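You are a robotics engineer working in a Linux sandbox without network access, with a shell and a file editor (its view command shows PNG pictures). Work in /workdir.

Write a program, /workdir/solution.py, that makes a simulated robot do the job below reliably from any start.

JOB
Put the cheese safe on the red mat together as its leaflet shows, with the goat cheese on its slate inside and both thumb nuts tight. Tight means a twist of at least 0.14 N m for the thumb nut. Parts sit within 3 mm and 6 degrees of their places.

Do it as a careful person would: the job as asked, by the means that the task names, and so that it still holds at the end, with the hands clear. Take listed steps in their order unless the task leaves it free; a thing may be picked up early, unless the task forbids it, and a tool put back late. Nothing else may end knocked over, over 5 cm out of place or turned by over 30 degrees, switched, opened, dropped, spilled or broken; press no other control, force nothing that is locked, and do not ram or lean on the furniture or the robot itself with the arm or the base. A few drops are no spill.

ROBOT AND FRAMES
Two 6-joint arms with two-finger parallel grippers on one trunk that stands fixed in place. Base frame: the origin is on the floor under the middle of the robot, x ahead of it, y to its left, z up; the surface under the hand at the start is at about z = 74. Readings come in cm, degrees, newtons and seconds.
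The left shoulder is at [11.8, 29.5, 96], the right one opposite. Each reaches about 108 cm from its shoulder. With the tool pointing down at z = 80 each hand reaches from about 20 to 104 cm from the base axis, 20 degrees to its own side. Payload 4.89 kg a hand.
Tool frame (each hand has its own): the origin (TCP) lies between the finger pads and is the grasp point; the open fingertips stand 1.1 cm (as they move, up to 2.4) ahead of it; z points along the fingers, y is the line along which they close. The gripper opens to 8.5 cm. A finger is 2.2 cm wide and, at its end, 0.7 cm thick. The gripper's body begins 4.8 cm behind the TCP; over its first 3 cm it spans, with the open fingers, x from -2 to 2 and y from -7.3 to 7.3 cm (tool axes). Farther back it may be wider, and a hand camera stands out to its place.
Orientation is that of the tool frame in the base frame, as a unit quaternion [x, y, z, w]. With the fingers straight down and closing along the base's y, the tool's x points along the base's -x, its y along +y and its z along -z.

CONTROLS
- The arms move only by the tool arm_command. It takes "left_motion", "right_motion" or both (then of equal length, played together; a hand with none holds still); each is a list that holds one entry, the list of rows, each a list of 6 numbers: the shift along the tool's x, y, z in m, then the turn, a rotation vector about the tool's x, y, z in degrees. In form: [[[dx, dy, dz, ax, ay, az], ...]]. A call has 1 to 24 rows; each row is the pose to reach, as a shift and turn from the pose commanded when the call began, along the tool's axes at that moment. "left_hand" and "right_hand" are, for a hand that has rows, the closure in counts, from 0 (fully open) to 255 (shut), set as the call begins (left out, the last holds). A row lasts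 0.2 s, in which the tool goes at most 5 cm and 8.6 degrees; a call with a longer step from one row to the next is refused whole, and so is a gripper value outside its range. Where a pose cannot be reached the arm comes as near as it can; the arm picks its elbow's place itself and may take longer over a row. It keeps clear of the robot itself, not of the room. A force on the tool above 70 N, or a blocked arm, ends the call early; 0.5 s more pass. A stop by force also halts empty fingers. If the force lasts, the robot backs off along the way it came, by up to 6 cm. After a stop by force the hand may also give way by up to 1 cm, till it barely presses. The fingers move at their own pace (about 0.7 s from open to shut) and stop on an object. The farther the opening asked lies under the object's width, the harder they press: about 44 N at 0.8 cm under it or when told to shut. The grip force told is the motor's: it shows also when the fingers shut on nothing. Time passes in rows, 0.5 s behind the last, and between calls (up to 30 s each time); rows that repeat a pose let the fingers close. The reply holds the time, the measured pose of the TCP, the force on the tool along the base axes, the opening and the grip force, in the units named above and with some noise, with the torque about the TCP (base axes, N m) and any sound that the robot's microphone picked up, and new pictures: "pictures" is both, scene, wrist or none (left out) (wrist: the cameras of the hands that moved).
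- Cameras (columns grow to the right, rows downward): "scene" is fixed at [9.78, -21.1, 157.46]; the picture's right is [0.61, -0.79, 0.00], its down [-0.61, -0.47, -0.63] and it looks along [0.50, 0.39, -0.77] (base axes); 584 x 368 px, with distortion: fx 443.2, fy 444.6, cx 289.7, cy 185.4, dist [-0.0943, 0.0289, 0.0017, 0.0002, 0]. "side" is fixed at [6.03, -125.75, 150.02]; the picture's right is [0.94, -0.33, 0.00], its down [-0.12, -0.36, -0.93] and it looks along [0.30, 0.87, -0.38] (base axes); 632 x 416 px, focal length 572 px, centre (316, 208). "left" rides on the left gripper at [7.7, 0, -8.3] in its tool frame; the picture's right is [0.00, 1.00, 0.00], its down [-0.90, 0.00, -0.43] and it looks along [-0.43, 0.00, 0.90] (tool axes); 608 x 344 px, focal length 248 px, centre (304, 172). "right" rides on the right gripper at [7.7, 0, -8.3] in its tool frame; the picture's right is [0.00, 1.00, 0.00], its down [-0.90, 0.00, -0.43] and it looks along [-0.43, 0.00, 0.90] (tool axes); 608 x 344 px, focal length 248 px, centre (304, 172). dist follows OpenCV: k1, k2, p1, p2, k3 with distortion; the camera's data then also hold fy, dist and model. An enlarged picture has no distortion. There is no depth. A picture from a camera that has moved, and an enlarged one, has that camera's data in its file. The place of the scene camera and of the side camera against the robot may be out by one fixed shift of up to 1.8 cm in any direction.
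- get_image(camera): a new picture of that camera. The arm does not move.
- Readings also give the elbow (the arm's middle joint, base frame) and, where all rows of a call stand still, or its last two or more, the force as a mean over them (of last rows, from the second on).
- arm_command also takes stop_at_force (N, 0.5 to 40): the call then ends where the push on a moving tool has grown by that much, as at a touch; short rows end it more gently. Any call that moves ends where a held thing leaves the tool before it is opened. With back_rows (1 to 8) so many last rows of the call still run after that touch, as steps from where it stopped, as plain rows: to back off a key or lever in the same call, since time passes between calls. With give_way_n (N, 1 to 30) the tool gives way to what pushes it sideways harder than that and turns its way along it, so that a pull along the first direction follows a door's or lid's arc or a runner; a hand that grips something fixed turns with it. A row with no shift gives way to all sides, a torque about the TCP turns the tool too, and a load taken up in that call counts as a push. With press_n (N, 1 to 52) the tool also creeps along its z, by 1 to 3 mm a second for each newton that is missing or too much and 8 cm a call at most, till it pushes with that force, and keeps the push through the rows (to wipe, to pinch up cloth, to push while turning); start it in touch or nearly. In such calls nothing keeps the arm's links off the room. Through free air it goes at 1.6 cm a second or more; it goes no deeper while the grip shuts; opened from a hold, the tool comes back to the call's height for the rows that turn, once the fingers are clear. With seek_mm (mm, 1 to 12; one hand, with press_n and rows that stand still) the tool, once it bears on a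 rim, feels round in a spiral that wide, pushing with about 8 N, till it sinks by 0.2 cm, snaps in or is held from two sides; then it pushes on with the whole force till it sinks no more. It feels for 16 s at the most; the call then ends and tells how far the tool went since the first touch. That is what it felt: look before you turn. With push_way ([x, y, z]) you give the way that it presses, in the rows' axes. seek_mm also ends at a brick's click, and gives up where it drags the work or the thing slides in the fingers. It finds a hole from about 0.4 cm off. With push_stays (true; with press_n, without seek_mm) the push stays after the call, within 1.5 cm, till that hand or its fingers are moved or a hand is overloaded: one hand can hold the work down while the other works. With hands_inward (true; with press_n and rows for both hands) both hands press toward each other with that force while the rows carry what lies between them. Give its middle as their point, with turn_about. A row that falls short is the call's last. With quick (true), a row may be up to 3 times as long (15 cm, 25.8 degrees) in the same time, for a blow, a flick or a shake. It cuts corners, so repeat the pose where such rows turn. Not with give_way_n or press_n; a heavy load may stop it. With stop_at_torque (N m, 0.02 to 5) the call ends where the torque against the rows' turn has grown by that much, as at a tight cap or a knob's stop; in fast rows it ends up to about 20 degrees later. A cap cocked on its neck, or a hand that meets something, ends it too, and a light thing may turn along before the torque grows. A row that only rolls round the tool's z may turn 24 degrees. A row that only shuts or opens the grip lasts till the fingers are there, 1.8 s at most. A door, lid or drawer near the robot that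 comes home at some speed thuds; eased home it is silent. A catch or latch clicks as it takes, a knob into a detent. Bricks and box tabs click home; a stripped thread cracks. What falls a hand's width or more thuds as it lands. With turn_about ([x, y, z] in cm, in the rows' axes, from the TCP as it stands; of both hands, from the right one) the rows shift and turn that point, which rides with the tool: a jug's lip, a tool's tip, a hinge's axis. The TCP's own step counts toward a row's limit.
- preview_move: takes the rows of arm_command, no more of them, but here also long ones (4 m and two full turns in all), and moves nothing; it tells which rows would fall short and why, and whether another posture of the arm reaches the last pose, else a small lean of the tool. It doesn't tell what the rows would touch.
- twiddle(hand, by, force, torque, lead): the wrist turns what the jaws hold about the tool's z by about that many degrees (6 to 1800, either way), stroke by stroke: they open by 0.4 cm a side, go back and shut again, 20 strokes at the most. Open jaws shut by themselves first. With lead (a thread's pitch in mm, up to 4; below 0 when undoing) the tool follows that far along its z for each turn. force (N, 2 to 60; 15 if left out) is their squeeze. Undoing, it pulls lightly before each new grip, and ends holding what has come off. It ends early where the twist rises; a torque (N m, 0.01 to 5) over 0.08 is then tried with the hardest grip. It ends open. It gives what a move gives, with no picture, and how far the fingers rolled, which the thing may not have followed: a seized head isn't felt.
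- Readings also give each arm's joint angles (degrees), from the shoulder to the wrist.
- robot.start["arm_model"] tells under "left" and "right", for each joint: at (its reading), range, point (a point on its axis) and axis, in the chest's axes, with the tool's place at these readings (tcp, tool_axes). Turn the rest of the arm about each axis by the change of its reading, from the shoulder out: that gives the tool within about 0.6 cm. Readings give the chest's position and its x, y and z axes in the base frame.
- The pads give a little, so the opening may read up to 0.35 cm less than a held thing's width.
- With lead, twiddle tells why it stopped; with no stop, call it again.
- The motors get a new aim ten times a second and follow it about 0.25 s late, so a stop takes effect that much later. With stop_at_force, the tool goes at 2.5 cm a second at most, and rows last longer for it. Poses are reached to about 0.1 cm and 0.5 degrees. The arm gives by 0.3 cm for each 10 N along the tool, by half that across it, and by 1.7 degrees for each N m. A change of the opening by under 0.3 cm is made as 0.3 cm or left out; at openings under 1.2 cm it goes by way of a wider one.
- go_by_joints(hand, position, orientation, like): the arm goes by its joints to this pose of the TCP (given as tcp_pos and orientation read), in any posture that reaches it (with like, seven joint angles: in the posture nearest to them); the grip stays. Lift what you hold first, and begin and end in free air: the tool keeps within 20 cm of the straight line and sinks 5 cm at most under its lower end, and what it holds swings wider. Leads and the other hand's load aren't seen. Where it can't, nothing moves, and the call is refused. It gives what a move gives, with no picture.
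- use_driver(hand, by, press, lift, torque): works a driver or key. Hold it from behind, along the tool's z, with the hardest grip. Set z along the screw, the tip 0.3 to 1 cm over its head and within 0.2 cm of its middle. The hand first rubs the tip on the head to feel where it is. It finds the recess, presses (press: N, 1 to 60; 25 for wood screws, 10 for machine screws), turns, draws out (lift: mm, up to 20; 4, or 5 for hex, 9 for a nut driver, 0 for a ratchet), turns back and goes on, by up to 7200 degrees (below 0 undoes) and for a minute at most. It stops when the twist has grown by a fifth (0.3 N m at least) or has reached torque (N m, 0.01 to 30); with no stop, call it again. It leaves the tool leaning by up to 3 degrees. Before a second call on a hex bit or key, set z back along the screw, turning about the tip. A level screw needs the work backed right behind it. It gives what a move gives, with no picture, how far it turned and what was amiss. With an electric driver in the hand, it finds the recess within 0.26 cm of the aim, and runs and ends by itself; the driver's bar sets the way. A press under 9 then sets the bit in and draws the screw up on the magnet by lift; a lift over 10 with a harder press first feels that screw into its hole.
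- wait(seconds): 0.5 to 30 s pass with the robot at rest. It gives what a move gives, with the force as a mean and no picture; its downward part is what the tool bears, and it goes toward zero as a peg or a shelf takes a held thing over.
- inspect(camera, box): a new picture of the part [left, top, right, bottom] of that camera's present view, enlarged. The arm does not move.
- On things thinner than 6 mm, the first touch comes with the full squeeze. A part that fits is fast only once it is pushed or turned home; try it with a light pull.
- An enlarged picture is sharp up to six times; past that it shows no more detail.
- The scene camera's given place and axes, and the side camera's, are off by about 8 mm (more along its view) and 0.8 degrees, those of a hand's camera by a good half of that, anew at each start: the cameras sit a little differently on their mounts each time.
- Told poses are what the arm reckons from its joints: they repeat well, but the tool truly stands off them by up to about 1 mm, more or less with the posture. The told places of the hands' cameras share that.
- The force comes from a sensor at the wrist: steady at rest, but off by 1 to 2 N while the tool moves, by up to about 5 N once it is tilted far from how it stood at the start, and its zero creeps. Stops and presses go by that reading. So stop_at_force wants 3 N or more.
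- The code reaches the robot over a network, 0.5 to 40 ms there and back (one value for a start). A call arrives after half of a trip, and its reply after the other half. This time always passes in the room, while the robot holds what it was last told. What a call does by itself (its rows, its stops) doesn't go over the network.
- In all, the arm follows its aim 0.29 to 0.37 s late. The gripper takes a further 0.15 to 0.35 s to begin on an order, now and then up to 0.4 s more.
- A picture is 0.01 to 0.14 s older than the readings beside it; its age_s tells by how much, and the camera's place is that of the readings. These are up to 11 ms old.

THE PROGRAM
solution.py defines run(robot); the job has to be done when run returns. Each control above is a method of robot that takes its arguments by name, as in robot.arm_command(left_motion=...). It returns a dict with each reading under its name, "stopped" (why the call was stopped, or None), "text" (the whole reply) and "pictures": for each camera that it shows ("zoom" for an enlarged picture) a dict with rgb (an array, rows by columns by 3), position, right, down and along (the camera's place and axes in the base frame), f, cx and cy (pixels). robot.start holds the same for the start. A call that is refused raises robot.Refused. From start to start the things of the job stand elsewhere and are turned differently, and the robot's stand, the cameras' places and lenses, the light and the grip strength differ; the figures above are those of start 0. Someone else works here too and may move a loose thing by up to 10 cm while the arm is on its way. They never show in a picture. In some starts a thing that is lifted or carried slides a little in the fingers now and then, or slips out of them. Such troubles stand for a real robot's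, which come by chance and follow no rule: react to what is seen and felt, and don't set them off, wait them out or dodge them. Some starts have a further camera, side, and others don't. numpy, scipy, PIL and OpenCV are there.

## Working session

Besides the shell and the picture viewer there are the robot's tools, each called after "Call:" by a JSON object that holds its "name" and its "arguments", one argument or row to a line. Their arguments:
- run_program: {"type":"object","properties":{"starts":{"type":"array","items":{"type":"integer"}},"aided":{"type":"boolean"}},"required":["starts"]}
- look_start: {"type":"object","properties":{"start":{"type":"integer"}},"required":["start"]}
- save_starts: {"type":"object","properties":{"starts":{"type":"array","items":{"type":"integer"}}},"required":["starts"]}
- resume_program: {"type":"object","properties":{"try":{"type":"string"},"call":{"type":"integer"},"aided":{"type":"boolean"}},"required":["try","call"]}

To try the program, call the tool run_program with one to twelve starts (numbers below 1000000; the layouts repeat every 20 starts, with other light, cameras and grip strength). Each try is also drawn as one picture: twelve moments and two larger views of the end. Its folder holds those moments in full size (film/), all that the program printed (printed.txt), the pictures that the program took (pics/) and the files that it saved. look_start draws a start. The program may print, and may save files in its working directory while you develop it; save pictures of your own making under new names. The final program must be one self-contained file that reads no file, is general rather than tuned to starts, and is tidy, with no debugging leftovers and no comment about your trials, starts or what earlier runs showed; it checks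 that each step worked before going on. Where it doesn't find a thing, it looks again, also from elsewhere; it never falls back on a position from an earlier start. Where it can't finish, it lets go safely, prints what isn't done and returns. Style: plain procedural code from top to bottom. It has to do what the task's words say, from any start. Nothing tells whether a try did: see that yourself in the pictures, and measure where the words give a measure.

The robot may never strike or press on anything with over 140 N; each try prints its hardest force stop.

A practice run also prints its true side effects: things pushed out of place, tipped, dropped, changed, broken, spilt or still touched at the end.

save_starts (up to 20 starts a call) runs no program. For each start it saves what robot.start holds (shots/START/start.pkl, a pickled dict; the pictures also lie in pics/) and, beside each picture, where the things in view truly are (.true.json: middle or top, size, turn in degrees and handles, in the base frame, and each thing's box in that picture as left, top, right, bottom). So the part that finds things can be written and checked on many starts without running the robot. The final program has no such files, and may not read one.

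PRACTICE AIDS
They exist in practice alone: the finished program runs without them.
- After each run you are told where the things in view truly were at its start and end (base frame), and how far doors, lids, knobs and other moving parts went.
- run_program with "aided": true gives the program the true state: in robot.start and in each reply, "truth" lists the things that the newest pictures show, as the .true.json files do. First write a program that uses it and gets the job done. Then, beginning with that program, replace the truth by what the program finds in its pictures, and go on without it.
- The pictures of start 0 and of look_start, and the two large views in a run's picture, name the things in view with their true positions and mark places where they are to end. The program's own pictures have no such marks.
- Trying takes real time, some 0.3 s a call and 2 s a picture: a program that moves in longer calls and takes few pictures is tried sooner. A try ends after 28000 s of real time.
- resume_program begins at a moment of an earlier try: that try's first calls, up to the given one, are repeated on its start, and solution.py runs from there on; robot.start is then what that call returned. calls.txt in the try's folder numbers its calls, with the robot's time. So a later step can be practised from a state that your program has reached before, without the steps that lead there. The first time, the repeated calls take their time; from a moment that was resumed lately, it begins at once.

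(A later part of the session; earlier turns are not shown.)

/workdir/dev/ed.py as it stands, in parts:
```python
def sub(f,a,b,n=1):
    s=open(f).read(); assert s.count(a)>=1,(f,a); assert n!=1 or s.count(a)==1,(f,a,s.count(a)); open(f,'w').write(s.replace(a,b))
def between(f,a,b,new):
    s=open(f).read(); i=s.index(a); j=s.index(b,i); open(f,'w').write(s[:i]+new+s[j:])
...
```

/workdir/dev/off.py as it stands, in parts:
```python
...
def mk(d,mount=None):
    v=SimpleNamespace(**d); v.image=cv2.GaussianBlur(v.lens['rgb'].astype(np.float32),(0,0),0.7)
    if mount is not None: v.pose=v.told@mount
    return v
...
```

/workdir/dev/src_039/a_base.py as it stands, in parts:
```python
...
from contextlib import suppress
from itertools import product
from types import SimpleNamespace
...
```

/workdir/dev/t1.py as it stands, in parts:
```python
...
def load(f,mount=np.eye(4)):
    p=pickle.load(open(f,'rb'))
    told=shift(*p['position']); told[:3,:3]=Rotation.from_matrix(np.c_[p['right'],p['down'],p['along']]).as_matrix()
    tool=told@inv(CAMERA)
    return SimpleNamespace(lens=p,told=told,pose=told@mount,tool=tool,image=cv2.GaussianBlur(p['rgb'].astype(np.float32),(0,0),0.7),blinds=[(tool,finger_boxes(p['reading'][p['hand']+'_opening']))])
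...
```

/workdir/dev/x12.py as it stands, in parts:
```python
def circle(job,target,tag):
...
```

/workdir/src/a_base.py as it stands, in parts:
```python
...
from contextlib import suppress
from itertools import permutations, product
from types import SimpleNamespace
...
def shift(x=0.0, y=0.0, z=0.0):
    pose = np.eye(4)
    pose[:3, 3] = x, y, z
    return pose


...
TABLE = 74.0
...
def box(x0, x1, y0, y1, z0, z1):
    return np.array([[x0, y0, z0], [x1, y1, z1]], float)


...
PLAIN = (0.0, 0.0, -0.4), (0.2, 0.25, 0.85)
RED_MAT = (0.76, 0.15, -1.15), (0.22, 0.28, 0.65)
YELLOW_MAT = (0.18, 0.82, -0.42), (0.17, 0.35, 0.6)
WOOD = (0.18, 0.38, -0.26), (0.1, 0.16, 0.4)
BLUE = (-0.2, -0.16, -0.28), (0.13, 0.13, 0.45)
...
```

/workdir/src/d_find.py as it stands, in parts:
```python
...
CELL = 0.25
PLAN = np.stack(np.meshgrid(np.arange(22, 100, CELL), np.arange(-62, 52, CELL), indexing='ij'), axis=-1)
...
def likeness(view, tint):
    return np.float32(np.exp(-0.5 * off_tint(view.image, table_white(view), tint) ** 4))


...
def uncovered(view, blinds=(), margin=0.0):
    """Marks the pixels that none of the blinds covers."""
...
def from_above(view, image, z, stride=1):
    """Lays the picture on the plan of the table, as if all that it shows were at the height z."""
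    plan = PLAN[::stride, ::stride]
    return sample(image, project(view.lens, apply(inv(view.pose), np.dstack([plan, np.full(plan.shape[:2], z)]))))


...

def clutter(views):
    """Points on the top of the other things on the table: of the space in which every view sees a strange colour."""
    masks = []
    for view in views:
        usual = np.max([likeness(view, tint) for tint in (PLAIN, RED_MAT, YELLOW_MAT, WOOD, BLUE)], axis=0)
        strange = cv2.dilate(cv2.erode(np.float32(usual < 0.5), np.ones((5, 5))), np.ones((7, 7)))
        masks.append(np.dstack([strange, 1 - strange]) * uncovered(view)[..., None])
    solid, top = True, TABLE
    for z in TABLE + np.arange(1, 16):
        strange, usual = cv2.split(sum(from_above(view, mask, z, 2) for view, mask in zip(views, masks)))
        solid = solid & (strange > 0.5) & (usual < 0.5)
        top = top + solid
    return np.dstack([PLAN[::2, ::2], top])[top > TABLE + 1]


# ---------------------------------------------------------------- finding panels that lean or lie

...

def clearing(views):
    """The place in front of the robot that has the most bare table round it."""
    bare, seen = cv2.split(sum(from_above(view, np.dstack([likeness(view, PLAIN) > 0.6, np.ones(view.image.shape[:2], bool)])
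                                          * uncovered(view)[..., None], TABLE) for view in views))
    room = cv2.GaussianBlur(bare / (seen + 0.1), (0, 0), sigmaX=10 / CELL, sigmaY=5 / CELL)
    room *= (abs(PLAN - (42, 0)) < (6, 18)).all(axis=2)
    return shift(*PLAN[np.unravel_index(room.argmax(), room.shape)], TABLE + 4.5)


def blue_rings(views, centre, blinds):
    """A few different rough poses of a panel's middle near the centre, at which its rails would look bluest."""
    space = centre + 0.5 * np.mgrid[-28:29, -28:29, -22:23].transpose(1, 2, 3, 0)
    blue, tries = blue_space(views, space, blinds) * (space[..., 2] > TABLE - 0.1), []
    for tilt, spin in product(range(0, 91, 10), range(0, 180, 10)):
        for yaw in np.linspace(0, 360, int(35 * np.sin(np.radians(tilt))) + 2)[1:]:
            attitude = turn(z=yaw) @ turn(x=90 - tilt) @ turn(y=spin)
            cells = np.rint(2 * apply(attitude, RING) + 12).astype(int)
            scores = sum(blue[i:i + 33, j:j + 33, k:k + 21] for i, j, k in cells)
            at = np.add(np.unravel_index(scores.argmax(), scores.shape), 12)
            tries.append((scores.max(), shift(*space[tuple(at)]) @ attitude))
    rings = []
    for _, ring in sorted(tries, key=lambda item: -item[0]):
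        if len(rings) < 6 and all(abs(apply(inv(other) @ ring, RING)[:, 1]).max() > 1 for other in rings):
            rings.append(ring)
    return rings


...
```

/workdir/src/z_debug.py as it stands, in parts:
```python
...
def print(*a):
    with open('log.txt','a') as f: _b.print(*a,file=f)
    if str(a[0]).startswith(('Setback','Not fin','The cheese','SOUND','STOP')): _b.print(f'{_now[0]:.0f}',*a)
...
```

```bash
cd /workdir; sed -n 1,330p src/e_steps.py
```

```text
# ---------------------------------------------------------------- surveying

def frame_model(fitted):
    """The part by which the frame is best seen once these parts are on it, and its seat."""
    return next(((part, seat) for part, seat in fitted if part is ROOF), (FRAME, np.eye(4)))


def built(job, but=None, more=()):
    """The frame and what is on it, as blinds."""
    return [(job.frame @ seat, part.solids) for part, seat in [(FRAME, np.eye(4)), *job.done, *more] if part is not but]


def loose_blinds(job, but=None):
    return [(pose, part.solids) for part, pose in job.loose if part is not but]


def photograph_table(job):
    """Pictures of the whole table from both hands, each time from other places."""
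    sway, views = (0, 0, 1, -1)[job.surveys % 4], []
    job.surveys += 1
    for hand in job.hands:
        park(hand)
    for hand in job.hands:
        for x in (50, 66, 82):
            target = x - 5 * abs(sway), (17 + 7 * sway) * hand.side - 3, TABLE
            travel(hand, within_reach(hand, eye_pose(target, 41, 20 * sway, 12)))
            views.append(look(hand))
        hand.white = np.median([table_white(view) for view in views[-3:]], axis=0)
        park(hand)
    return views


def loose_places(job, views, part):
    """Where loose parts of this kind seem to be, the likeliest first. A nut on a stud never counts as loose."""
    places, taken = [], [job.frame @ seat for other, seat in (STEPS if part is NUT else job.done) if other is part]
    for foot in part.feet:
        for score, pose in likely_places(views, part, TABLE + foot, built(job)):
            if (abs((inv(job.frame) @ pose)[:2, 3]).max() < 6.4) == (foot > 0.5):
                known = any(other is part and apart(pose, place) < 1 for other, place in job.loose or ())
                places.append((score * 1.5 ** known * 0.7 ** sum(apart(pose, m) < 1.5 for m in job.misses), pose))
    found = []
    for score, pose in sorted(places, key=lambda place: -place[0]):
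        if score > 0.08 and all(apart(pose, other) > 2 for other in taken + found):
            found.append(pose)
    return found


def survey(job):
    """Finds the frame, the parts that are still loose, and whatever else stands on the table."""
    follow_frame(job, choose_hand(job, job.frame))
    views, loose = photograph_table(job), []
    for part in (SLATE, CHEESE, PANEL, ROOF, NUT):
        count = sum(other is part for other, _ in STEPS[len(job.done):])
        loose += [(part, pose) for pose in (loose_places(job, views, part)[:count] if count else ())]
    job.clutter, job.loose = clutter(views), loose
    job.spots, job.clearing = blue_spots(views, built(job) + loose_blinds(job, but=PANEL)), clearing(views)


# ---------------------------------------------------------------- the frame and the cameras

def calibrate(job, hand):
    """Finds how the hand's camera sits on its mount, by looking at the frame from all round. Gives the views."""
    matches, heading = [], arm_plane(hand, job.frame @ DOWN)[0]
    for index, roll in enumerate(np.linspace(-140, 140, 7)):
        distance, slant = ((25, 25.5), (33, 12))[index % 2]
        tool = within_reach(hand, eye_pose(job.frame[:3, 3] + (0, 0, 6), distance, heading + roll, slant))
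        (move if index else travel)(hand, tool)
        view = look(hand, outline(FRAME, job.frame, 1.5))
        starts = [seek(view, FRAME, shift(z=z) @ job.frame, 2.5, 6, step=0.25) for z in (-1.2, -0.4, 0.4, 1.2)]
        _, share, found = max((fit([view], FRAME, start, (1, 1, 1, 0.5, 0.5, 8)) for start in starts),
                              key=lambda result: result[1])
        matches += found if share > 0.7 else []
        if index > len(matches) + 1:
            raise Setback('the frame is not where it seemed to be')
    values, guess = np.zeros(12), at_height(job.frame, TABLE)
    for span in (1, 0.3, 0.1, 0.06):
        values = solve(matches, lambda v: np.concatenate(
            [edge_errors(m, m.view.told @ from_vector(v[6:]), guess @ from_vector(v[:6])) for m in matches]),
            values, (2, 2, 0.05, 0.1, 0.1, 10) + (0.5,) * 6, span)
    job.frame, hand.mount = guess @ from_vector(values[:6]), from_vector(values[6:])
    hand.table = job.frame[2, 3]
    for match in matches:
        match.view.pose = match.view.told @ hand.mount
    park(hand)
    return [match.view for match in matches]


def turn_to_studs(job, views):
    """Turns the frame's axes to suit STEPS: brass studs on the first diagonal, and the dowel (-, +) the far one."""
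    yellowness = np.zeros(4)
    for view, (index, (x, y)) in product(views, enumerate(CORNERS)):
        pin = apply(inv(view.pose) @ job.frame, [[(x, y, z) for z in np.linspace(10.3, 11.3, 6)]])
        _, green, blue = sample(view.image, project(view.lens, pin))[0].T + 10
        yellowness[index] += np.median(np.log(green / blue))
    first = int(yellowness[1::2].sum() > yellowness[::2].sum())
    job.frame = max((job.frame @ turn(z=quarter) for quarter in QUARTERS[first::2]),
                    key=lambda pose: apply(pose, (-POST, POST, 0))[0])
    print('studs', yellowness / len(views), to_vector(job.frame))


def find_frame(job):
    places = likely_places(photograph_table(job), FRAME, TABLE)
    if not places:
        raise Setback('the frame is not to be seen')
    job.frame = max(places, key=lambda place: place[0] * 0.5 ** sum(apart(place[1], m) < 2 for m in job.misses))[1]
    job.misses.append(job.frame)
    for hand in job.hands:
        views = calibrate(job, hand)
    job.misses.clear()
    turn_to_studs(job, views)


def measure_frame(job, hand, views, more=(), far=False):
    """Renews the frame's pose as this hand sees it. Tells whether the frame was recognised."""
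    model, seat = frame_model([*job.done, *more])
    blinds = built(job, model, more) + ([(views[0].tool @ hand.grip, hand.part.solids)] if hand.part else [])
    guess = at_height(upright(job.frame), hand.table) @ seat
    if far:
        guess = seek(views[0], model, guess, 11, 44, blinds, 0.3)
    pose, share = locate(views, model, guess, 0.8, 3, (1, 1, 0.03, 0.06, 0.06, 8), blinds)
    found = share > (0.7 if far else 0.58)
    if found:
        job.frame = pose @ inv(seat)
    return found


def follow_frame(job, hand):
    """Looks whether the frame has been shifted or turned, and takes note of it."""
    heading = arm_plane(hand, job.frame @ DOWN)[0]
    travel(hand, within_reach(hand, eye_pose(job.frame[:3, 3] + (0, 0, 6), 33, heading, 12)))
    views = [look(hand)]
    if not measure_frame(job, hand, views):
        measure_frame(job, hand, views, far=True)


# ---------------------------------------------------------------- gripping

def grip_of(part, yaw=0, lean=0):
    """The tool's pose on the part. It leans about the line along which the fingers close."""
    return shift(z=part.tips + tips_ahead(part.width)) @ turn(z=yaw) @ turn(y=lean) @ DOWN


def points_in(blinds):
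    return np.vstack([apply(pose, list(product(*(np.linspace(a, b, int((b - a) / 0.7) + 2) for a, b in zip(*limits)))))
                      for pose, boxes in blinds for limits in boxes])


def clearance(tool, opening, obstacles):
    """The least gap between the obstacles and the hand as it comes in along its axis; below zero if it hits them."""
    boxes, points = hand_boxes(opening), apply(inv(tool), obstacles)
    points = points[(norm(points[:, :2], axis=1) < 14) & (points[:, 2] < 6), None]
    beside = np.maximum(boxes[:, 0, :2] - points[..., :2], points[..., :2] - boxes[:, 1, :2]).max(axis=2)
    return np.maximum(beside, points[..., 2] - boxes[:, 1, 2]).min(initial=3.0)


def failed_tries(job, tool):
    return sum(apart(tool, miss) < 1.5 and norm(to_vector(inv(miss) @ tool)[3:]) < 25 for miss in job.misses)


def choose_grip(job, hand, part, pose, lean, others):
    """The tool's pose on the part that keeps the hand clearest of other things and lets its camera see the part."""
    beyond = norm(job.clutter[:, :2] - pose[:2, 3], axis=1) > part.width / 2 + 0.8
    obstacles = np.vstack([job.clutter[beyond], points_in(others)])

    def merit(grip):
        tool = pose @ grip
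        roll = abs(wrist_roll(hand, tool))
        view = SimpleNamespace(lens=hand.lens, image=hand.lens['rgb'], pose=shift(z=4) @ tool @ CAMERA, blinds=others)
        return (min(clearance(tool, part.gape, obstacles), 2.0) + in_sight(view, apply(pose, part.edges[:, 0])).mean()
                - 0.6 * (roll / 150) ** 3 - 100 * (roll > 160) - 1.5 * failed_tries(job, tool))

    grip = max((grip_of(part, yaw, lean) for yaw in range(0, 360, part.period or 10)), key=merit)
    print('grip', part.name, hand.name, to_vector(pose)[[0, 1, 2, 5]], 'roll', round(wrist_roll(hand, pose @ grip)),
          'clear', round(clearance(pose @ grip, part.gape, obstacles), 2), 'lean', lean)
    return grip


def reach_to(hand, place):
    return spare_reach(hand, shift(*place[:2, 3], TRAVEL_HEIGHT) @ DOWN)


def choose_hand(job, *places):
    """The hand that reaches these places best. The other one makes way."""
    hand = max(job.hands, key=lambda h: min(reach_to(h, place) for place in places))
    for other in job.hands:
        if other is not hand:
            park(other)
    return hand


def choose_hold(job, hand, part, seat):
    """The part's turn on its seat and the hand's lean on it: none, unless the arm is too short for a far panel."""
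    def merit(hold):
        turned, lean = hold
        tool = shift(z=10) @ job.frame @ turned @ grip_of(part, 0, lean)
        return 500 * min(spare_reach(hand, tool), 0.9) - 20 * abs(lean) - abs(wrist_roll(hand, tool))

    return max(product([seat @ turn(z=yaw) for yaw in range(0, 360, part.period or 90)],
                       range(-32, 33, 4) if part is PANEL else [0]), key=merit)


def reach_for(job, hand, part, pose, lean=0, height_slack=0.08):
    """Brings the open fingers down round the part, measuring it on the way."""
    others = [(place, boxes) for place, boxes in built(job) + loose_blinds(job)
              if boxes is not part.solids or apart(place, pose) > 1]
    grip = choose_grip(job, hand, part, pose, lean, others)
    job.misses.append(pose @ grip)
    pose = shift(z=hand.table - TABLE) @ pose
    set_fingers(hand, part.gape)
    for height in (min(12.0, 95 - (pose @ grip)[2, 3]), part.top - part.tips + 1.0):
        travel(hand, within_reach(hand, shift(z=height) @ pose @ grip))
        pose, share = locate([look(hand, outline(part, pose, 1.5))], part, pose, 1.2, 6,
                             (1, 1, height_slack, 1, 1, 8), others)
        pose = upright(pose)
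        if share < 0.6:
            raise Setback(f'the {part.name} is not where it seemed to be')
    goal = pose @ grip
    settle(hand, shift(z=height) @ goal, [(1, 0, 2), (-1, 0, 2)], 0.06)
    if not lower(hand, goal[2, 3], 0.4) and hand.tool[2, 3] > goal[2, 3] + 0.25:
        raise Setback(f'the hand met something on its way down to the {part.name}')
    job.misses.pop()


def close_on(hand, part, grip, width, gape):
    set_fingers(hand, part.width - part.squeeze)
    if abs(hand.opening - width) > 0.2:
        set_fingers(hand, gape)
        raise Setback(f'the fingers did not close on the {part.name}')
    hand.part, hand.grip = part, inv(grip)
    hand.source = hand.tool @ hand.grip


def fetch(job, part, seat):
    """Picks up a loose part. Gives the hand and the part's seat. One that lies on the frame is taken first."""
    loose = [item for item in job.loose if item[0] is part]
    if not loose:
        raise Setback(f'no {part.name} is to be seen')
    _, pose = item = min(loose, key=lambda item: item[1][2, 3] < TABLE + 0.7)
    job.loose = [other for other in job.loose if other is not item]
    hand = choose_hand(job, pose, job.frame @ seat)
    seat, lean = choose_hold(job, hand, part, seat)
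    reach_for(job, hand, part, pose, lean)
    close_on(hand, part, grip_of(part, 0, lean), part.width, part.gape)
    rise(hand)
    return hand, seat


def measure_grip(job, hand, views):
    """Renews the part's pose in the fingers, where it may have slid or swung; the roof may also turn on its knob."""
    tool, on_knob = views[0].tool, hand.part is ROOF
    slack = 0.4, 0.04, 0.3, 0.3, 4, 6 if on_knob else 0.3
    pose, share = max((locate(views, hand.part, tool @ hand.grip, 1.8, 8, slack, built(job), axis)
                       for axis in ((1, 2) if on_knob else (1,))), key=lambda result: result[1])
    print('in hand', to_vector(grip_of(hand.part, 0) @ inv(tool) @ pose), round(share, 2))
    if share < 0.6:
        raise Setback(f'the {hand.part.name} is askew in the fingers')
    hand.grip = inv(tool) @ pose


def release(hand):
    """Lets go in two stages, so that the fingers still guide the part as it settles."""
    part, hand.part = hand.part, None
    set_fingers(hand, max(part.width, hand.opening) + 0.35)
    set_fingers(hand, part.gape)


def put_back(hand):
    """Sets what the hand holds down where it was picked up."""
    goal = hand.source @ inv(hand.grip)
    travel(hand, shift(z=4) @ goal)
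    for aside in (0, 0.15, -0.15, 0):
        settle(hand, shift(z=2) @ goal @ shift(y=aside), outline(hand.part, hand.grip)[::2], 0.06)
        lower(hand, goal[2, 3] - 0.3, 0.2)
        if hand.tool[2, 3] < goal[2, 3] + 0.3:
            break
    release(hand)
    rise(hand)


# ---------------------------------------------------------------- taking up panels that lean or lie

# A hold is the tool's pose on the panel, the width between the fingers and their gape before. A side rail is held
# by its faces, or pinched across, with one fingertip in the window's recess.
TIPS = shift(z=tips_ahead(PANEL.width))
SIDE_HOLDS = [(shift(3.65, 0, z) @ turn(y=lean) @ DOWN @ inv(TIPS), PANEL.width, gape)
              for z in (3, 4.25, 5.5) for lean in (45, 55, 70, 90) for gape in (PANEL.gape, 1.4)]
PINCHES = [(shift(4.15, 0, z) @ turn(x=-90) @ DOWN @ turn(z=roll) @ inv(TIPS), 1.2, 2.4)
           for z in (4.25, 3, 5.5) for roll in (-90, 90)]


def top_holds(lean):
    return [(grip_of(PANEL, 0, lean), PANEL.width, gape) for gape in (PANEL.gape, 1.5)]


def panels_at(job, hand, spot):
    """Looks at a spot from all round. Gives the poses of the panels there."""
    set_fingers(hand, OPEN)
    views, heading = [], arm_plane(hand, spot @ DOWN)[0]
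    for roll in (-135, -45, 45, 135):
        with suppress(Setback):
            travel(hand, within_reach(hand, eye_pose(spot[:3, 3], 31, heading + roll, 32)))
        views.append(look(hand, apply(spot, corners_of((-9, -9, -4.5), (9, 9, 4.5)))))
    return panels_in(views, spot[:3, 3], built(job) + loose_blinds(job, but=PANEL))


def things_around(job, panel, panels):
    """Points in all that stands on the table, but for this panel."""
    things = np.vstack([job.clutter - (0, 0, z) for z in range(0, 14, 2)])
    things = things[(things[:, 2] > TABLE) & (abs(apply(inv(panel @ MIDDLE), things)) > (5.5, 1.2, 5)).any(axis=1)]
    others = [(other, PANEL.solids[:1]) for other in panels if other is not panel]
    return np.vstack([things, points_in(built(job) + loose_blinds(job) + others)])


def strain(hand, tool):
    """How awkward a pose is for the arm."""
    tilt, roll = tilt_of(tool @ DOWN), abs(wrist_roll(hand, tool))
    return (tilt / 70) ** 2 + (roll / 300) ** 2 + 100 * (tilt > 66 or roll > 160 or spare_reach(hand, tool) < 1)


def best_hold(job, hand, panels, holds):
    """The hold on one of the panels that leaves the hand most room and strains it least."""
    best = SimpleNamespace(merit=-50, goal=None)
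    for panel in panels:
        things = things_around(job, panel, panels)
        for flip, (grip, width, gape) in product(FLIPS, holds):
            tool = panel @ flip @ grip
            merit = 0.1 * gape - strain(hand, tool) - failed_tries(job, tool) - 0.1 * abs((grip @ TIPS)[2, 3] - 4.25)
            if merit + 0.8 > best.merit:
```

```bash
cd /workdir; sed -n 330,620p src/e_steps.py
```

```text
            if merit + 0.8 > best.merit:
                way = [tool] + [shift(z=z) @ tool @ shift(z=-3) for z in (2, 5)]
                lowest = min(apply(tool, corners_of(*limits))[:, 2].min() for limits in hand_boxes(gape)[6:])
                merit += min(0.8, lowest - TABLE - 1.6, *(clearance(pose, gape, things) for pose in way))
                if merit > best.merit:
                    best = SimpleNamespace(merit=merit, goal=tool, grip=grip, width=width, gape=gape, things=things)
    print('hold', hand.name, round(best.merit, 2), *([] if best.goal is None else
          [to_vector(best.goal @ DOWN), to_vector(best.grip @ TIPS @ DOWN), best.width, best.gape]))
    return best


def take_hold(job, hand, hold):
    """Comes in along the fingers and shuts them. A pinching fingertip is first set down on the gauze."""
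    if hold.goal is None:
        raise Setback('there is no way to take hold of the panel')
    job.misses.append(hold.goal)
    set_fingers(hand, hold.gape)
    travel(hand, hold.goal @ shift(z=-3.2))
    try:
        if move(hand, hold.goal @ shift(z=-0.3), 0.2, stop_at_force=3.5) and hold.width > PANEL.width:
            move(hand, hold.goal @ shift(z=0.3), 0.04, stop_at_force=3.5)
        elif (inv(hold.goal) @ hand.tool)[2, 3] < -0.45:
            raise Setback('the hand met something on its way to the panel')
        close_on(hand, PANEL, hold.grip @ shift(z=-0.3 * (hold.width == PANEL.width)), hold.width, hold.gape)
    except Setback:
        back_away(hand)
        raise
    job.misses.pop()


def back_away(hand):
    move(hand, hand.tool @ shift(z=-4), 0.5)
    rise(hand)


def lay_flat(job, hand, things):
    """Carries the panel to the clearing, no higher than it must, and leaves it lying with its length along x."""
    rests = [turn(x=90)] + [turn(x=tip) @ turn(y=spin) for tip in (-30, 30) for spin in (0, 90)]
    panel = min((job.clearing @ rest @ inv(MIDDLE) @ flip for rest in rests for flip in FLIPS),
                key=lambda pose: strain(hand, pose @ inv(hand.grip)))
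    goal = shift(z=hand.table - outline(PANEL, panel)[:, 2].min()) @ panel @ inv(hand.grip)
    way = np.linspace(hand.tool[:2, 3], goal[:2, 3], 12)
    height = things[norm(things[:, None, :2] - way, axis=2).min(axis=1) < 11, 2].max(initial=TABLE + 2) - TABLE + 2.5
    print('lay flat', height, to_vector(goal @ DOWN))
    move(hand, shift(z=1.5) @ hand.tool, 0.5)
    move(hand, shift(z=height - 1.5) @ hand.tool, 2.5)
    move(hand, shift(z=height) @ goal, 3.0)
    lower(hand, goal[2, 3] + 0.15, 0.4)
    release(hand)
    back_away(hand)


def tip_up(job, taker, lean):
    """The other hand pinches the panel in the clearing and tips it up, so that the taker gets its top rail."""
    giver = next(hand for hand in job.hands if hand is not taker)
    park(taker)
    lying = [panel @ flip for panel in panels_at(job, giver, job.clearing) for flip in FLIPS]
    lying = [panel for panel in lying if panel[2, 1] > 0.97 and panel[1, 2] * giver.side < -0.8]
    if not lying:
        raise Setback('the panel does not lie where it was put')
    grip, width, gape = PINCHES[1]
    take_hold(job, giver, SimpleNamespace(goal=lying[0] @ grip, grip=grip, width=width, gape=gape))
    raised = shift(z=1.2) @ lying[0] @ turn(x=-45)
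    move(giver, shift(z=1.2) @ giver.tool, 0.4)
    if not move(giver, raised @ grip, 0.5):
        raise Setback('the panel could not be tipped up')
    take_hold(job, taker, best_hold(job, taker, [raised], top_holds(lean)))
    release(giver)
    back_away(giver)
    park(giver)


def fetch_upset_panel(job, seat):
    """Like fetch, for panels that may no longer stand upright in their holder."""
    job.loose = [item for item in job.loose if item[0] is not PANEL]
    spots = list(job.spots)
    while spots:
        spot = spots.pop(0)
        hand = choose_hand(job, spot, job.frame @ seat)
        panels = panels_at(job, hand, spot)
        if not panels:
            continue
        turned, lean = choose_hold(job, hand, PANEL, seat)
        top, side = (best_hold(job, hand, panels, holds) for holds in (top_holds(lean), SIDE_HOLDS + PINCHES))
        if top.merit > min(side.merit, -0.4):
            take_hold(job, hand, top)
        else:
            take_hold(job, hand, side)
            lay_flat(job, hand, side.things)
            if side.width == PANEL.width:
                spots.insert(0, job.clearing)
                continue
            hand = max(job.hands, key=lambda h: reach_to(h, job.frame @ seat))
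            turned, lean = choose_hold(job, hand, PANEL, seat)
            tip_up(job, hand, lean)
        rise(hand)
        return hand, turned
    raise Setback('no panel is to be seen')


# ---------------------------------------------------------------- putting parts on the frame

def over_seat(job, hand, seat, height):
    """The tool's pose that holds the part at this height over its seat."""
    return job.frame @ shift(z=height) @ seat @ inv(hand.grip)


def height_over(job, hand, seat):
    return (inv(job.frame @ seat) @ hand.tool @ hand.grip)[2, 3]


def take_sight(job, hand, seat, closeup):
    """Measures the part in the fingers and the frame. The close-up spans the given points about the seat."""
    views = [look(hand), look(hand, apply(job.frame @ seat, closeup))]
    measure_grip(job, hand, views)
    if not measure_frame(job, hand, views):
        raise Setback('the frame is not where it was')


def line_up(job, hand, seat, height, within):
    goal, points = over_seat(job, hand, seat, height), outline(hand.part, hand.grip)[::2]
    move(hand, goal, 1.0)
    settle(hand, goal, points if hand.part.period else hand.grip[None, :3, 3], within)


def lower_to(job, hand, seat, height, step, force=4.0):
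    arrived = lower(hand, hand.tool[2, 3] - height_over(job, hand, seat) + height, step, force)
    print('lowered', arrived, to_vector(inv(job.frame @ seat) @ hand.tool @ hand.grip))
    return arrived


def is_home(job, hand, seat, limit):
    """Whether the part is down on its seat. It may be lower than reckoned, if it has slid."""
    if height_over(job, hand, seat) > limit:
        with suppress(Setback):
            measure_grip(job, hand, [look(hand)])
    return height_over(job, hand, seat) < limit


def put_inside(job, hand, seat):
    """Lowers the slate or the cheese between the posts."""
    travel(hand, over_seat(job, hand, seat, 13.3 - seat[2, 3]))
    take_sight(job, hand, seat, outline(FRAME, inv(seat)))
    travel(hand, over_seat(job, hand, seat, 2.0))
    take_sight(job, hand, seat, [(-6.5, -4, 0), (-6.5, 4, 0), (2, 0, 4)])
    line_up(job, hand, seat, 1.0, 0.04)
    lower_to(job, hand, seat, -0.3, 0.08)
    return is_home(job, hand, seat, 0.33)


def put_panel(job, hand, seat):
    travel(hand, within_reach(hand, over_seat(job, hand, seat, 11.5)))
    take_sight(job, hand, seat, [(-6.5, -1.5, 8.6), (-6.5, 1.5, 8.6), (-3, 0, 17.8)])
    line_up(job, hand, seat, 10.0, 0.04)
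    if lower_to(job, hand, seat, 9.1, 0.3) and lower_to(job, hand, seat, 7.9, 0.1):
        if lower_to(job, hand, seat, 0.5, 0.4, 8):
            lower_to(job, hand, seat, -0.3, 0.08)
    return is_home(job, hand, seat, 2.0)


def put_roof(job, hand, seat):
    travel(hand, over_seat(job, hand, seat, 3.5) @ shift(x=-3.3))
    take_sight(job, hand, seat, [(-6.8, -7, 0), (-6.8, 7, 0), (-1.5, -6.8, 4.4), (-1.5, 6.8, 4.4)])
    move(hand, over_seat(job, hand, seat, 3.3), 1.0)
    line_up(job, hand, seat, 2.2, 0.04)
    lower_to(job, hand, seat, -0.3, 0.1)
    return is_home(job, hand, seat, 0.5)


def put_nut(job, hand, seat):
    """Holds the nut just over the stud's tip, so well centred that it takes the thread without jolting the cheese."""
    travel(hand, within_reach(hand, over_seat(job, hand, seat, 4.0)))
    take_sight(job, hand, seat, [(-1.5, -1.5, 0), (-1.5, 1.5, 0), (1.5, 0, 5.6)])
    move(hand, over_seat(job, hand, seat, 2.8), 1.0)
    view = look(hand, apply(job.frame @ seat, [(-0.8, -1.3, 0.7), (-0.8, 1.3, 0.7), (1.3, 0, 4.4)]))
    measure_grip(job, hand, [view])
    guess = job.frame @ at_height(seat, STUD_TOP)
    tip, share = locate([view], STUD_TIP, guess, 0.3, 0, (0.2, 0.2, 0.02, 0.01, 0.01, 0.01))
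    print('tip', (tip - guess)[:3, 3], share)
    if share < 0.7:
        return False
    job.frame = shift(*(tip - guess)[:3, 3]) @ job.frame
    line_up(job, hand, seat, 1.05, 0.025)
    measure_grip(job, hand, [look(hand, outline(NUT, hand.tool @ hand.grip, 0.5))])
    off = to_vector(inv(job.frame @ seat) @ hand.tool @ hand.grip)
    print('over stud', off)
    return norm(off[:2]) < 0.08 and off[2] < 1.3


def sits(job, hand, part, seat, highest):
    """Whether the part is on its seat, no higher than that, as seen from two sides."""
    rise(hand)
    for yaw in (0, 40):
        views = []
        for aside in (-7, 7):
            eye = eye_pose(job.frame[:3, 3] + (0, 0, 9), 23, yaw_of(hand.tool @ DOWN) + yaw * (aside < 0), 25.5)
            travel(hand, within_reach(hand, eye @ shift(y=aside)))
            views.append(look(hand, outline(FRAME, job.frame, 2.0)))
        if measure_frame(job, hand, views, [(part, seat)]):
            pose, share = max((locate(views, part, job.frame @ seat @ shift(z=z), 0.4, 3, (0.15, 0.15, 0.3, 0.7, 0.7, 2),
                                      built(job)) for z in np.arange(0, highest, 0.3)), key=lambda result: result[1])
            off = to_vector(inv(job.frame @ seat @ shift(z=part.top / 2)) @ pose @ shift(z=part.top / 2))
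            print('sits', part.name, off, round(share, 2))
            in_place = norm(off[:2]) < (0.4 if part is NUT else 0.25) and -0.25 < off[2] < highest and norm(off[3:]) < 4
            if share > 0.55 and in_place and any(shows_tint(view, part, pose) for view in views):
                return True
    return False


def fetch_and_put(job, part, seat):
    """Gives the hand that did it."""
    job.upset |= part is PANEL and job.setbacks > 0
    hand, seat = fetch_upset_panel(job, seat) if part is PANEL and job.upset else fetch(job, part, seat)
    put = {PANEL.name: put_panel, ROOF.name: put_roof, NUT.name: put_nut}.get(part.name, put_inside)
    if not any(put(job, hand, seat) for _ in range(5)):
        raise Setback(f'the {part.name} does not go into its place')
    release(hand)
    return hand


def twiddle(hand, **options):
    """Tells whether the twist rose to the torque that was asked for."""
    reply = note(hand, hand.robot.twiddle(hand=hand.name, **options))
    print('twiddle', options, reply['stopped'], reply['fingers rolled'], reply['strokes'], to_vector(hand.tool @ DOWN))
    return 'torque asked' in (reply['stopped'] or '')


def tighten(job, seat):
    """Runs a nut down its stud with light strokes, then turns it tight, asking for less only if the fingers slip."""
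    hand = choose_hand(job, job.frame @ seat)
    reach_for(job, hand, NUT, at_height(job.frame, TABLE) @ seat @ shift(z=0.4), height_slack=0.3)
    tight = (any(twiddle(hand, by=1800, force=15, torque=0.06, lead=1.0) for _ in range(5))
             and any(twiddle(hand, by=200, torque=torque) for torque in (0.2, 0.2, 0.18, 0.18, 0.16, 0.16)))
    set_fingers(hand, NUT.gape)
    follow_frame(job, hand)
    if not (tight and sits(job, hand, NUT, seat, 0.25)):
        raise Setback('a thumb nut is not tight')


def install(job, part, seat):
    """Puts a part on its seat, unless an earlier try has left it there, and sees that it sits."""
    highest = 0.8 if part is NUT else 0.25
    if job.setbacks and sits(job, choose_hand(job, job.frame @ seat), part, seat, highest):
        job.loose = [item for item in job.loose if item[0] is not part or apart(item[1], job.frame @ seat) > 2]
    elif not sits(job, fetch_and_put(job, part, seat), part, seat, highest):
        raise Setback(f'the {part.name} does not sit in its place')
    if part is NUT:
        tighten(job, seat)
    job.done.append((part, seat))


# ---------------------------------------------------------------- the job

def free_hands(job):
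    for hand in sorted(job.hands, key=lambda h: h.part is not None):
        with suppress(Setback):
            if hand.part:
                put_back(hand)
        if hand.part:
            release(hand)
        with suppress(Setback):
            park(hand)


def persist(job, step, *arguments):
    """Does a step. After a setback it frees the hands, surveys the table again and starts the step over."""
    job.setbacks = 0
    while job.setbacks < 8:
        try:
            if job.setbacks and job.loose is not None:
                survey(job)
            return step(job, *arguments)
        except Setback as setback:
            print('Setback:', setback)
            job.setbacks += 1
            free_hands(job)
    raise Setback('eight tries at one step failed')


def run(robot):
    job = SimpleNamespace(hands=[new_hand(robot, name) for name in ('left', 'right')], frame=None, loose=None,
                          clutter=None, spots=[], clearing=None, upset=False, done=[], misses=[], surveys=0, setbacks=0)
    try:
        persist(job, find_frame)
        persist(job, survey)
        for part, seat in STEPS:
            persist(job, install, part, seat)
        print('The cheese safe is together and both thumb nuts are tight.')
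    except (Setback, robot.Refused) as reason:
        print(f'Not finished: {reason}. Still to be fitted:', ', '.join(part.name for part, _ in STEPS[len(job.done):]))
    free_hands(job)
```

```bash
cd /workdir; cat dev/off.py; cat dev/p5.py; cat dev/ed.py; cat dev/x_head.py; cat dev/x12.py; cat dev/x13.py; cat dev/xj.sh; ls runs | tail -30; ls runs/039_start56 | head -50
```

```text
import sys,pickle,time,glob
src=''.join(open('/workdir/src/'+f).read() for f in('a_base.py','b_arm.py','c_see.py','d_find.py'))
exec(src)
cv2.setNumThreads(1)
np.set_printoptions(precision=3,suppress=True,linewidth=200)
def mk(d,mount=None):
    v=SimpleNamespace(**d); v.image=cv2.GaussianBlur(v.lens['rgb'].astype(np.float32),(0,0),0.7)
    if mount is not None: v.pose=v.told@mount
    return v
def rundir(s): return glob.glob(f'/workdir/runs/01[456]_start{s}')[0]
def survey_data(s,mounts=None):
    v,t=pickle.load(open(rundir(s)+'/survey.pkl','rb'))
    return [mk(d,mounts and mounts[d['hand']]) for d in v],t
def calib_data(s): return [mk(d) for d in pickle.load(open(rundir(s)+'/calib.pkl','rb'))]
def true_poses(t,name): return [shift(*x['centre'][:2],x['foot_top_z'][0])@turn(z=x['yaw']) for x in t if x['name']==name]
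def draw(m,pose,k=2,im=None):
    if im is None: im=cv2.resize(m.view.lens['rgb'][:,:,::-1],None,fx=k,fy=k,interpolation=cv2.INTER_CUBIC)
    u=project(m.view.lens,apply(inv(m.view.pose)@pose,m.points)); e=edge_errors(m,m.view.pose,pose)
    ok=(m.weight>0.15)&(abs(e)<0.03+0.5/m.scale)
    for p,o in zip(u,ok): cv2.circle(im,(int((p[0]*k-.5)*16),int((p[1]*k-.5)*16)),18,(0,255,0) if o else (255,0,255),-1,cv2.LINE_AA,4)
    return im
exec(open('/workdir/dev/off.py').read())
ims=[]
for f in sys.argv[1:]:
    vs,F,n=pickle.load(open(f,'rb')); vs=[mk(d) for d in vs]; C=clutter(vs)
    tot=sum(from_above(v,np.dstack([v.image,np.ones(v.image.shape[:2],np.float32)])*uncovered(v)[...,None],TABLE) for v in vs); im=(tot[...,:3]/(tot[...,3:]+1e-3)).clip(0,255).astype(np.uint8).copy()
    for x,y,z in C: im[int((x-22)/CELL),int((y+62)/CELL)]=(0,255,0) if z<80 else (0,0,255) if z<85 else (255,0,255)
    ims.append(im[::-1,::-1])
cv2.imwrite('/tmp/a.jpg',np.vstack([np.hstack(ims)[:,:,::-1],cv2.resize(cv2.imread('runs/049_start56/shots.jpg')[277:,:880],(456*len(ims),int(277*456*len(ims)/880)))]))
def sub(f,a,b,n=1):
    s=open(f).read(); assert s.count(a)>=1,(f,a); assert n!=1 or s.count(a)==1,(f,a,s.count(a)); open(f,'w').write(s.replace(a,b))
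def between(f,a,b,new):
    s=open(f).read(); i=s.index(a); j=s.index(b,i); open(f,'w').write(s[:i]+new+s[j:])
A,B,C,D,E,Z=['/workdir/src/'+f for f in('a_base.py','b_arm.py','c_see.py','d_find.py','e_steps.py','z_debug.py')]
np.set_printoptions(precision=2,suppress=True,linewidth=200)
def truth(hand,tag=''):
    r=hand.reply; T={}
    for t in hand.robot.get_image(camera=hand.name)['truth']: T.setdefault(t['name'],[]).append(t)
    f=T['cheese safe frame'][0]; c=T.get('goat cheese box',[None])[0]
    n=min(T['thumb nut'],key=lambda t:norm(np.array(t['centre'])-hand.tool[:3,3]))
    print(tag,'| frame',f['centre'][:2],f['yaw'],f['tilt'],'ch',c and np.array(c['centre'][:2])-f['centre'][:2],'nut',n['centre'],n['yaw'],n['tilt'],'tool',hand.tool[:3,3],round(yaw_of(hand.tool@DOWN)),'tz',r[hand.name+'_ft_torque'][2],hand.opening)
    return f,n
def busy(robot):
    n=min(('left','right'),key=lambda n:robot.start[n+'_tcp_pos'][2])
    robot.start.setdefault('pictures',{}).setdefault(n,None)
    return new_hand(robot,n)
def restore(robot,d):
    """d = unpickled job dump (embedded)"""
    P=[SLATE,CHEESE,PANEL,ROOF,NUT]; hands=[]
    robot.start['pictures']={'left':None,'right':None}
    for n,h in zip(('left','right'),d['hands']):
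        hand=new_hand(robot,n); vars(hand).update(h); hand.lens=dict(h['lens'],rgb=np.zeros(h['lens']['rgb'],np.uint8)); note(hand,robot.start); hands.append(hand)
    return SimpleNamespace(hands=hands,frame=d['frame'],loose=[(P[i],q) for i,q in d['loose']],clutter=d['clutter'],done=list(STEPS[:d['n']]),misses=[],clearing=d.get('clearing'),spots=d.get('spots',[]),upset=d.get('upset',False),surveys=d['surveys'],setbacks=0)
def things(hand,name,cam=None):
    return [t for t in hand.robot.get_image(camera=cam or hand.name)['truth'] if name in t['name']]
def scene_zoom(robot,p,tag,half=55):
    c=np.array([9.78,-21.1,157.46]); R=np.array([[.61,-.79,0],[-.61,-.47,-.63],[.5,.39,-.77]]); q=R@(np.array(p)-c); u=443*q[:2]/q[2]*(1-.0943*(q[:2]@q[:2])/q[2]**2)+(290,185)
    u=np.clip(u,(half+1,half*.63+1),(583-half,367-half*.63))
    r=robot.inspect(camera='scene',box=[int(u[0]-half),int(u[1]-half*.63),int(u[0]+half),int(u[1]+half*.63)]); SHOTS.append(r['pictures']['zoom']['rgb']); return r
SHOTS=[]
def state(hand,tag):
    r=scene_zoom(hand.robot,apply(hand.tool,(0,0,2.4)),tag)
    t=min([t for t in things(hand,'gauze')] or [None],key=lambda t:t and norm(np.array(t['centre'])-hand.tool[:3,3]))
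    _b.print(tag,_now[0],'open',hand.opening,'F',hand.reply[hand.name+'_gripper_force'],hand.reply[hand.name+'_contact_force'],'in tool',t and (apply(inv(hand.tool),t['centre']),t['tilt']))
def save_shots():
    while len(SHOTS)%4: SHOTS.append(SHOTS[-1]*0)
    if SHOTS: cv2.imwrite('shots.jpg',np.vstack([np.hstack([cv2.resize(s,(440,277)) for s in SHOTS[i:i+4]]) for i in range(0,len(SHOTS),4)])[:,:,::-1])
def topple(job,xy,yaw=0,tilt=25,z=0.6):
    item=[i for i in job.loose if i[0] is PANEL][0]; job.loose=[i for i in job.loose if i is not item]
    hand=choose_hand(job,item[1],shift(*xy)); reach_for(job,hand,PANEL,item[1]); close_on(hand,PANEL,grip_of(PANEL),.7,2.6); rise(hand)
    travel(hand,shift(*xy,TABLE+z)@turn(z=yaw)@turn(x=tilt)@grip_of(PANEL))
    hand.part=None; set_fingers(hand,OPEN); move(hand,hand.tool@shift(z=-6),1.5); rise(hand); return hand
def glide(hand,goal,step,deg):
    P=line(hand,goal,step); a=norm(to_vector(inv(hand.tool)@goal)[3:]); n=max(len(P),int(a/deg)+1); s0=hand.tool; v=to_vector(inv(s0)@goal)
    P=[s0@from_vector(v*s) for s in np.arange(1,n+1)/n]+[goal]*2
    for i in range(0,len(P),22): play(hand,P[i:i+22])
def circle(job,target,tag):
    hand=choose_hand(job,shift(*target)); set_fingers(hand,OPEN); vs=[]; T=[]
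    h=arm_plane(hand,shift(*target)@DOWN)[0]
    for i,roll in enumerate((-135,-45,45,135)):
        travel(hand,within_reach(hand,eye_pose((target[0],target[1],78),30,h+roll,32)))
        vs.append(look(hand,apply(shift(target[0],target[1],78),list(product((-8,8),(-8,8),(-4,5))))))
    T=things(hand,'panel')
    _pk.dump(([{k:x for k,x in vars(v).items() if k!='image'} for v in vs],T,hand.white,job.frame,len(job.done),target),open(f'circ_{tag}.pkl','wb'))
    _b.print(tag,[(t['centre'],t['yaw'],t['tilt']) for t in T if 'gauze' in t['name']])
    return T
def run(robot):
    job=restore(robot,DUMP); rng=np.random.default_rng(int(job.frame[0,3]*100))
    P=[q for p,q in job.loose if p is PANEL]
    circle(job,P[0][:3,3],'0')
    for k,pose in enumerate(P[:3]):
        hand=choose_hand(job,pose); job.loose=[i for i in job.loose if i[1] is not pose]
        try: pick(job,hand,PANEL,pose,0)
        except Setback as e: _b.print(e); continue
        move(hand,shift(rng.uniform(-1.5,0),rng.uniform(-1,1),rng.uniform(-3,0))@hand.tool)
        hand.part=None; set_fingers(hand,OPEN); robot.wait(seconds=2)
        T=[t for t in things(hand,'gauze','scene') if abs(t['centre'][2]-78.7)>.15 or t['tilt']>3]
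        new=[t for t in T if all(norm(np.subtract(t['centre'],c))>1 for c in seen)]
        if new:
            seen.append(new[0]['centre']); circle(job,np.array(new[0]['centre'])+rng.uniform(-2,2,3),str(k+1))
            vs=photograph_table(job)
seen=[]
def run(robot):
    job=restore(robot,DUMP); job.upset=True
    survey(job)
    try:
        for part,seat in STEPS[len(job.done):6]:
            job.setbacks=0
            for k in range(3):
                try:
                    if k: survey(job)
                    install(job,part,seat); break
                except Setback as e: print('Setback:',e); job.setbacks+=1; free_hands(job)
    finally: save_shots()
    free_hands(job)
_take=take_hold
def take_hold(job,hand,hold):
    try: _take(job,hand,hold)
    finally: SHOTS.append(hand.robot.get_image(camera='scene')['pictures']['scene']['rgb']); print('  took',_now[0],hand.reply[hand.name+'_joint angles'],hand.opening)
# sh dev/xj.sh xN jobfile : experiment with an embedded job dump
cd /workdir; cat src/a_base.py src/b_arm.py src/c_see.py src/d_find.py src/e_steps.py src/z_debug.py dev/x_head.py > solution.py
python - "$2" <<'PY' >> solution.py
import sys,base64,zlib
print("import base64,zlib,pickle\nDUMP=pickle.loads(zlib.decompress(base64.b64decode(%r)))"%base64.b64encode(zlib.compress(open(sys.argv[1],'rb').read())))
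PY
cat dev/$1.py >> solution.py; python -c "import solution"
033_start36
033_start48
034_start48
035_start48
036_start40
036_start41
036_start42
036_start43
036_start44
036_start45
036_start50
036_start51
036_start54
036_start55
037_start55
038_start40
039_start56
039_start57
039_start58
039_start59
040_start56
041_start56
042_start56
043_start56
044_start56
045_start56
046_start59
047_start56
048_start56
049_start56
calls.txt
film
film.png
fit001_frame.jpg
fit002_slate.jpg
fit003_slate.jpg
fit004_slate.jpg
fit005_frame.jpg
fit006_slate.jpg
fit007_frame.jpg
fit008_frame.jpg
fit009.pkl
fit009_slate.jpg
fit010_chees.jpg
fit011_chees.jpg
fit012_chees.jpg
fit013_frame.jpg
fit014_chees.jpg
fit015_frame.jpg
fit016_frame.jpg
fit017_chees.jpg
fit018_panel.jpg
fit019_panel.jpg
fit020_panel.jpg
fit021_frame.jpg
fit022_panel.jpg
fit023_panel.jpg
fit024_frame.jpg
fit025_frame.jpg
fit026_panel.jpg
fit027_panel.jpg
fit028_panel.jpg
fit029_panel.jpg
fit030_frame.jpg
fit031_frame.jpg
fit032_panel.jpg
fit033_panel.jpg
fit034_panel.jpg
fit035_frame.jpg
fit036_frame.jpg
fit037.pkl
fit037_panel.jpg
fit038_frame.jpg
fit039.pkl
fit039_panel.jpg
fit040_panel.jpg
fit041_panel.jpg
fit042_panel.jpg
fit043_frame.jpg
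fit044_frame.jpg
```

```bash
cd /workdir; cat > /tmp/e1.py <<'EOF'
exec(open('dev/ed.py').read())
sub(A,"from itertools import permutations, product","from itertools import product")
between(D,"def clutter(views):","# ---------------------------------------------------------------- finding panels",'''def bare_table(views):
    """For each place on the plan, the share of the views that show bare table there."""
    layers = [np.dstack([likeness(view, PLAIN) > 0.6, np.ones(view.image.shape[:2])]) * uncovered(view)[..., None]
              for view in views]
    bare, seen = cv2.split(sum(from_above(view, layer, TABLE) for view, layer in zip(views, layers)))
    return bare / (seen + 0.1)


def clearing(views):
    """The place in front of the robot that has the most bare table round it."""
    room = cv2.GaussianBlur(bare_table(views), (0, 0), sigmaX=10 / CELL, sigmaY=5 / CELL)
    room *= (abs(PLAN - (42, 0)) < (6, 18)).all(axis=2)
    return shift(*PLAN[np.unravel_index(room.argmax(), room.shape)], TABLE + 4.5)


def clutter(views):
    """Points on the top of the other things on the table: of the space in which every view sees a strange colour."""
    near_edge = PLAN[np.argmax(bare_table(views)[:, 120:-80].mean(axis=1) > 0.4), 0, 0] + 1.5
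    floor, masks = (np.eye(4), [box(near_edge - 25, near_edge, -90, 90, TABLE, TABLE)]), []
    for view in views:
        usual = np.max([likeness(view, tint) for tint in (PLAIN, RED_MAT, YELLOW_MAT, WOOD, BLUE)], axis=0)
        strange = cv2.dilate(cv2.erode(np.float32(usual < 0.5), np.ones((5, 5))), np.ones((7, 7)))
        masks.append(np.dstack([strange, 1 - strange]) * uncovered(view, [floor])[..., None])
    solid, top = True, TABLE
    for z in TABLE + np.arange(1, 16):
        strange, usual = cv2.split(sum(from_above(view, mask, z, 2) for view, mask in zip(views, masks)))
        solid = solid & (strange > 0.5) & (usual < 0.5)
        top = top + solid
    return np.dstack([PLAN[::2, ::2], top])[top > TABLE + 1]


''')
between(D,'''def clearing(views):
    """The place in front of the robot that has the most bare table round it."""
    bare, seen''',"def blue_rings","")
EOF
python /tmp/e1.py; cat > dev/p5.py <<'EOF'
exec(open('/workdir/dev/off.py').read())
ims=[]
for f in sys.argv[1:]:
    vs,F,n=pickle.load(open(f,'rb')); vs=[mk(d) for d in vs]; C=clutter(vs)
    tot=sum(from_above(v,np.dstack([v.image,np.ones(v.image.shape[:2],np.float32)])*uncovered(v)[...,None],TABLE) for v in vs); im=(tot[...,:3]/(tot[...,3:]+1e-3)).clip(0,255).astype(np.uint8).copy()
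    for x,y,z in C: im[int((x-22)/CELL),int((y+62)/CELL)]=(0,255,0) if z<80 else (0,0,255) if z<85 else (255,0,255)
    c=clearing(vs); cv2.circle(im,(int((c[1,3]+62)/CELL),int((c[0,3]-22)/CELL)),18,(255,128,0),2)
    print(f,PLAN[np.argmax(bare_table(vs)[:, 120:-80].mean(axis=1) > 0.4), 0, 0],c[:2,3])
    ims.append(im[::-1,::-1])
cv2.imwrite('/tmp/a.jpg',np.vstack([np.hstack(ims[i:i+4]) for i in range(0,len(ims),4)])[:,:,::-1])
EOF
python dev/p5.py runs/039_start5{6,7,8,9}/survey2.pkl runs/036_start4{0,1,2,3,4,5}/survey2.pkl runs/036_start5{0,1}/survey2.pkl
```

```text
runs/039_start56/survey2.pkl 25.75 [46.  -8.5]
runs/039_start57/survey2.pkl 24.5 [36.25 17.75]
runs/039_start58/survey2.pkl 24.5 [ 36.25 -17.75]
runs/039_start59/survey2.pkl 29.0 [42.25  9.75]
runs/036_start40/survey2.pkl 25.0 [36.25 17.75]
runs/036_start41/survey2.pkl 24.5 [36.25 14.75]
runs/036_start42/survey2.pkl 24.25 [36.25  3.5 ]
runs/036_start43/survey2.pkl 25.5 [38.5  12.75]
runs/036_start44/survey2.pkl 24.5 [ 36.25 -10.5 ]
runs/036_start45/survey2.pkl 24.25 [36.25 14.25]
runs/036_start50/survey2.pkl 25.5 [36.25 17.75]
runs/036_start51/survey2.pkl 25.0 [46.5  17.75]
```

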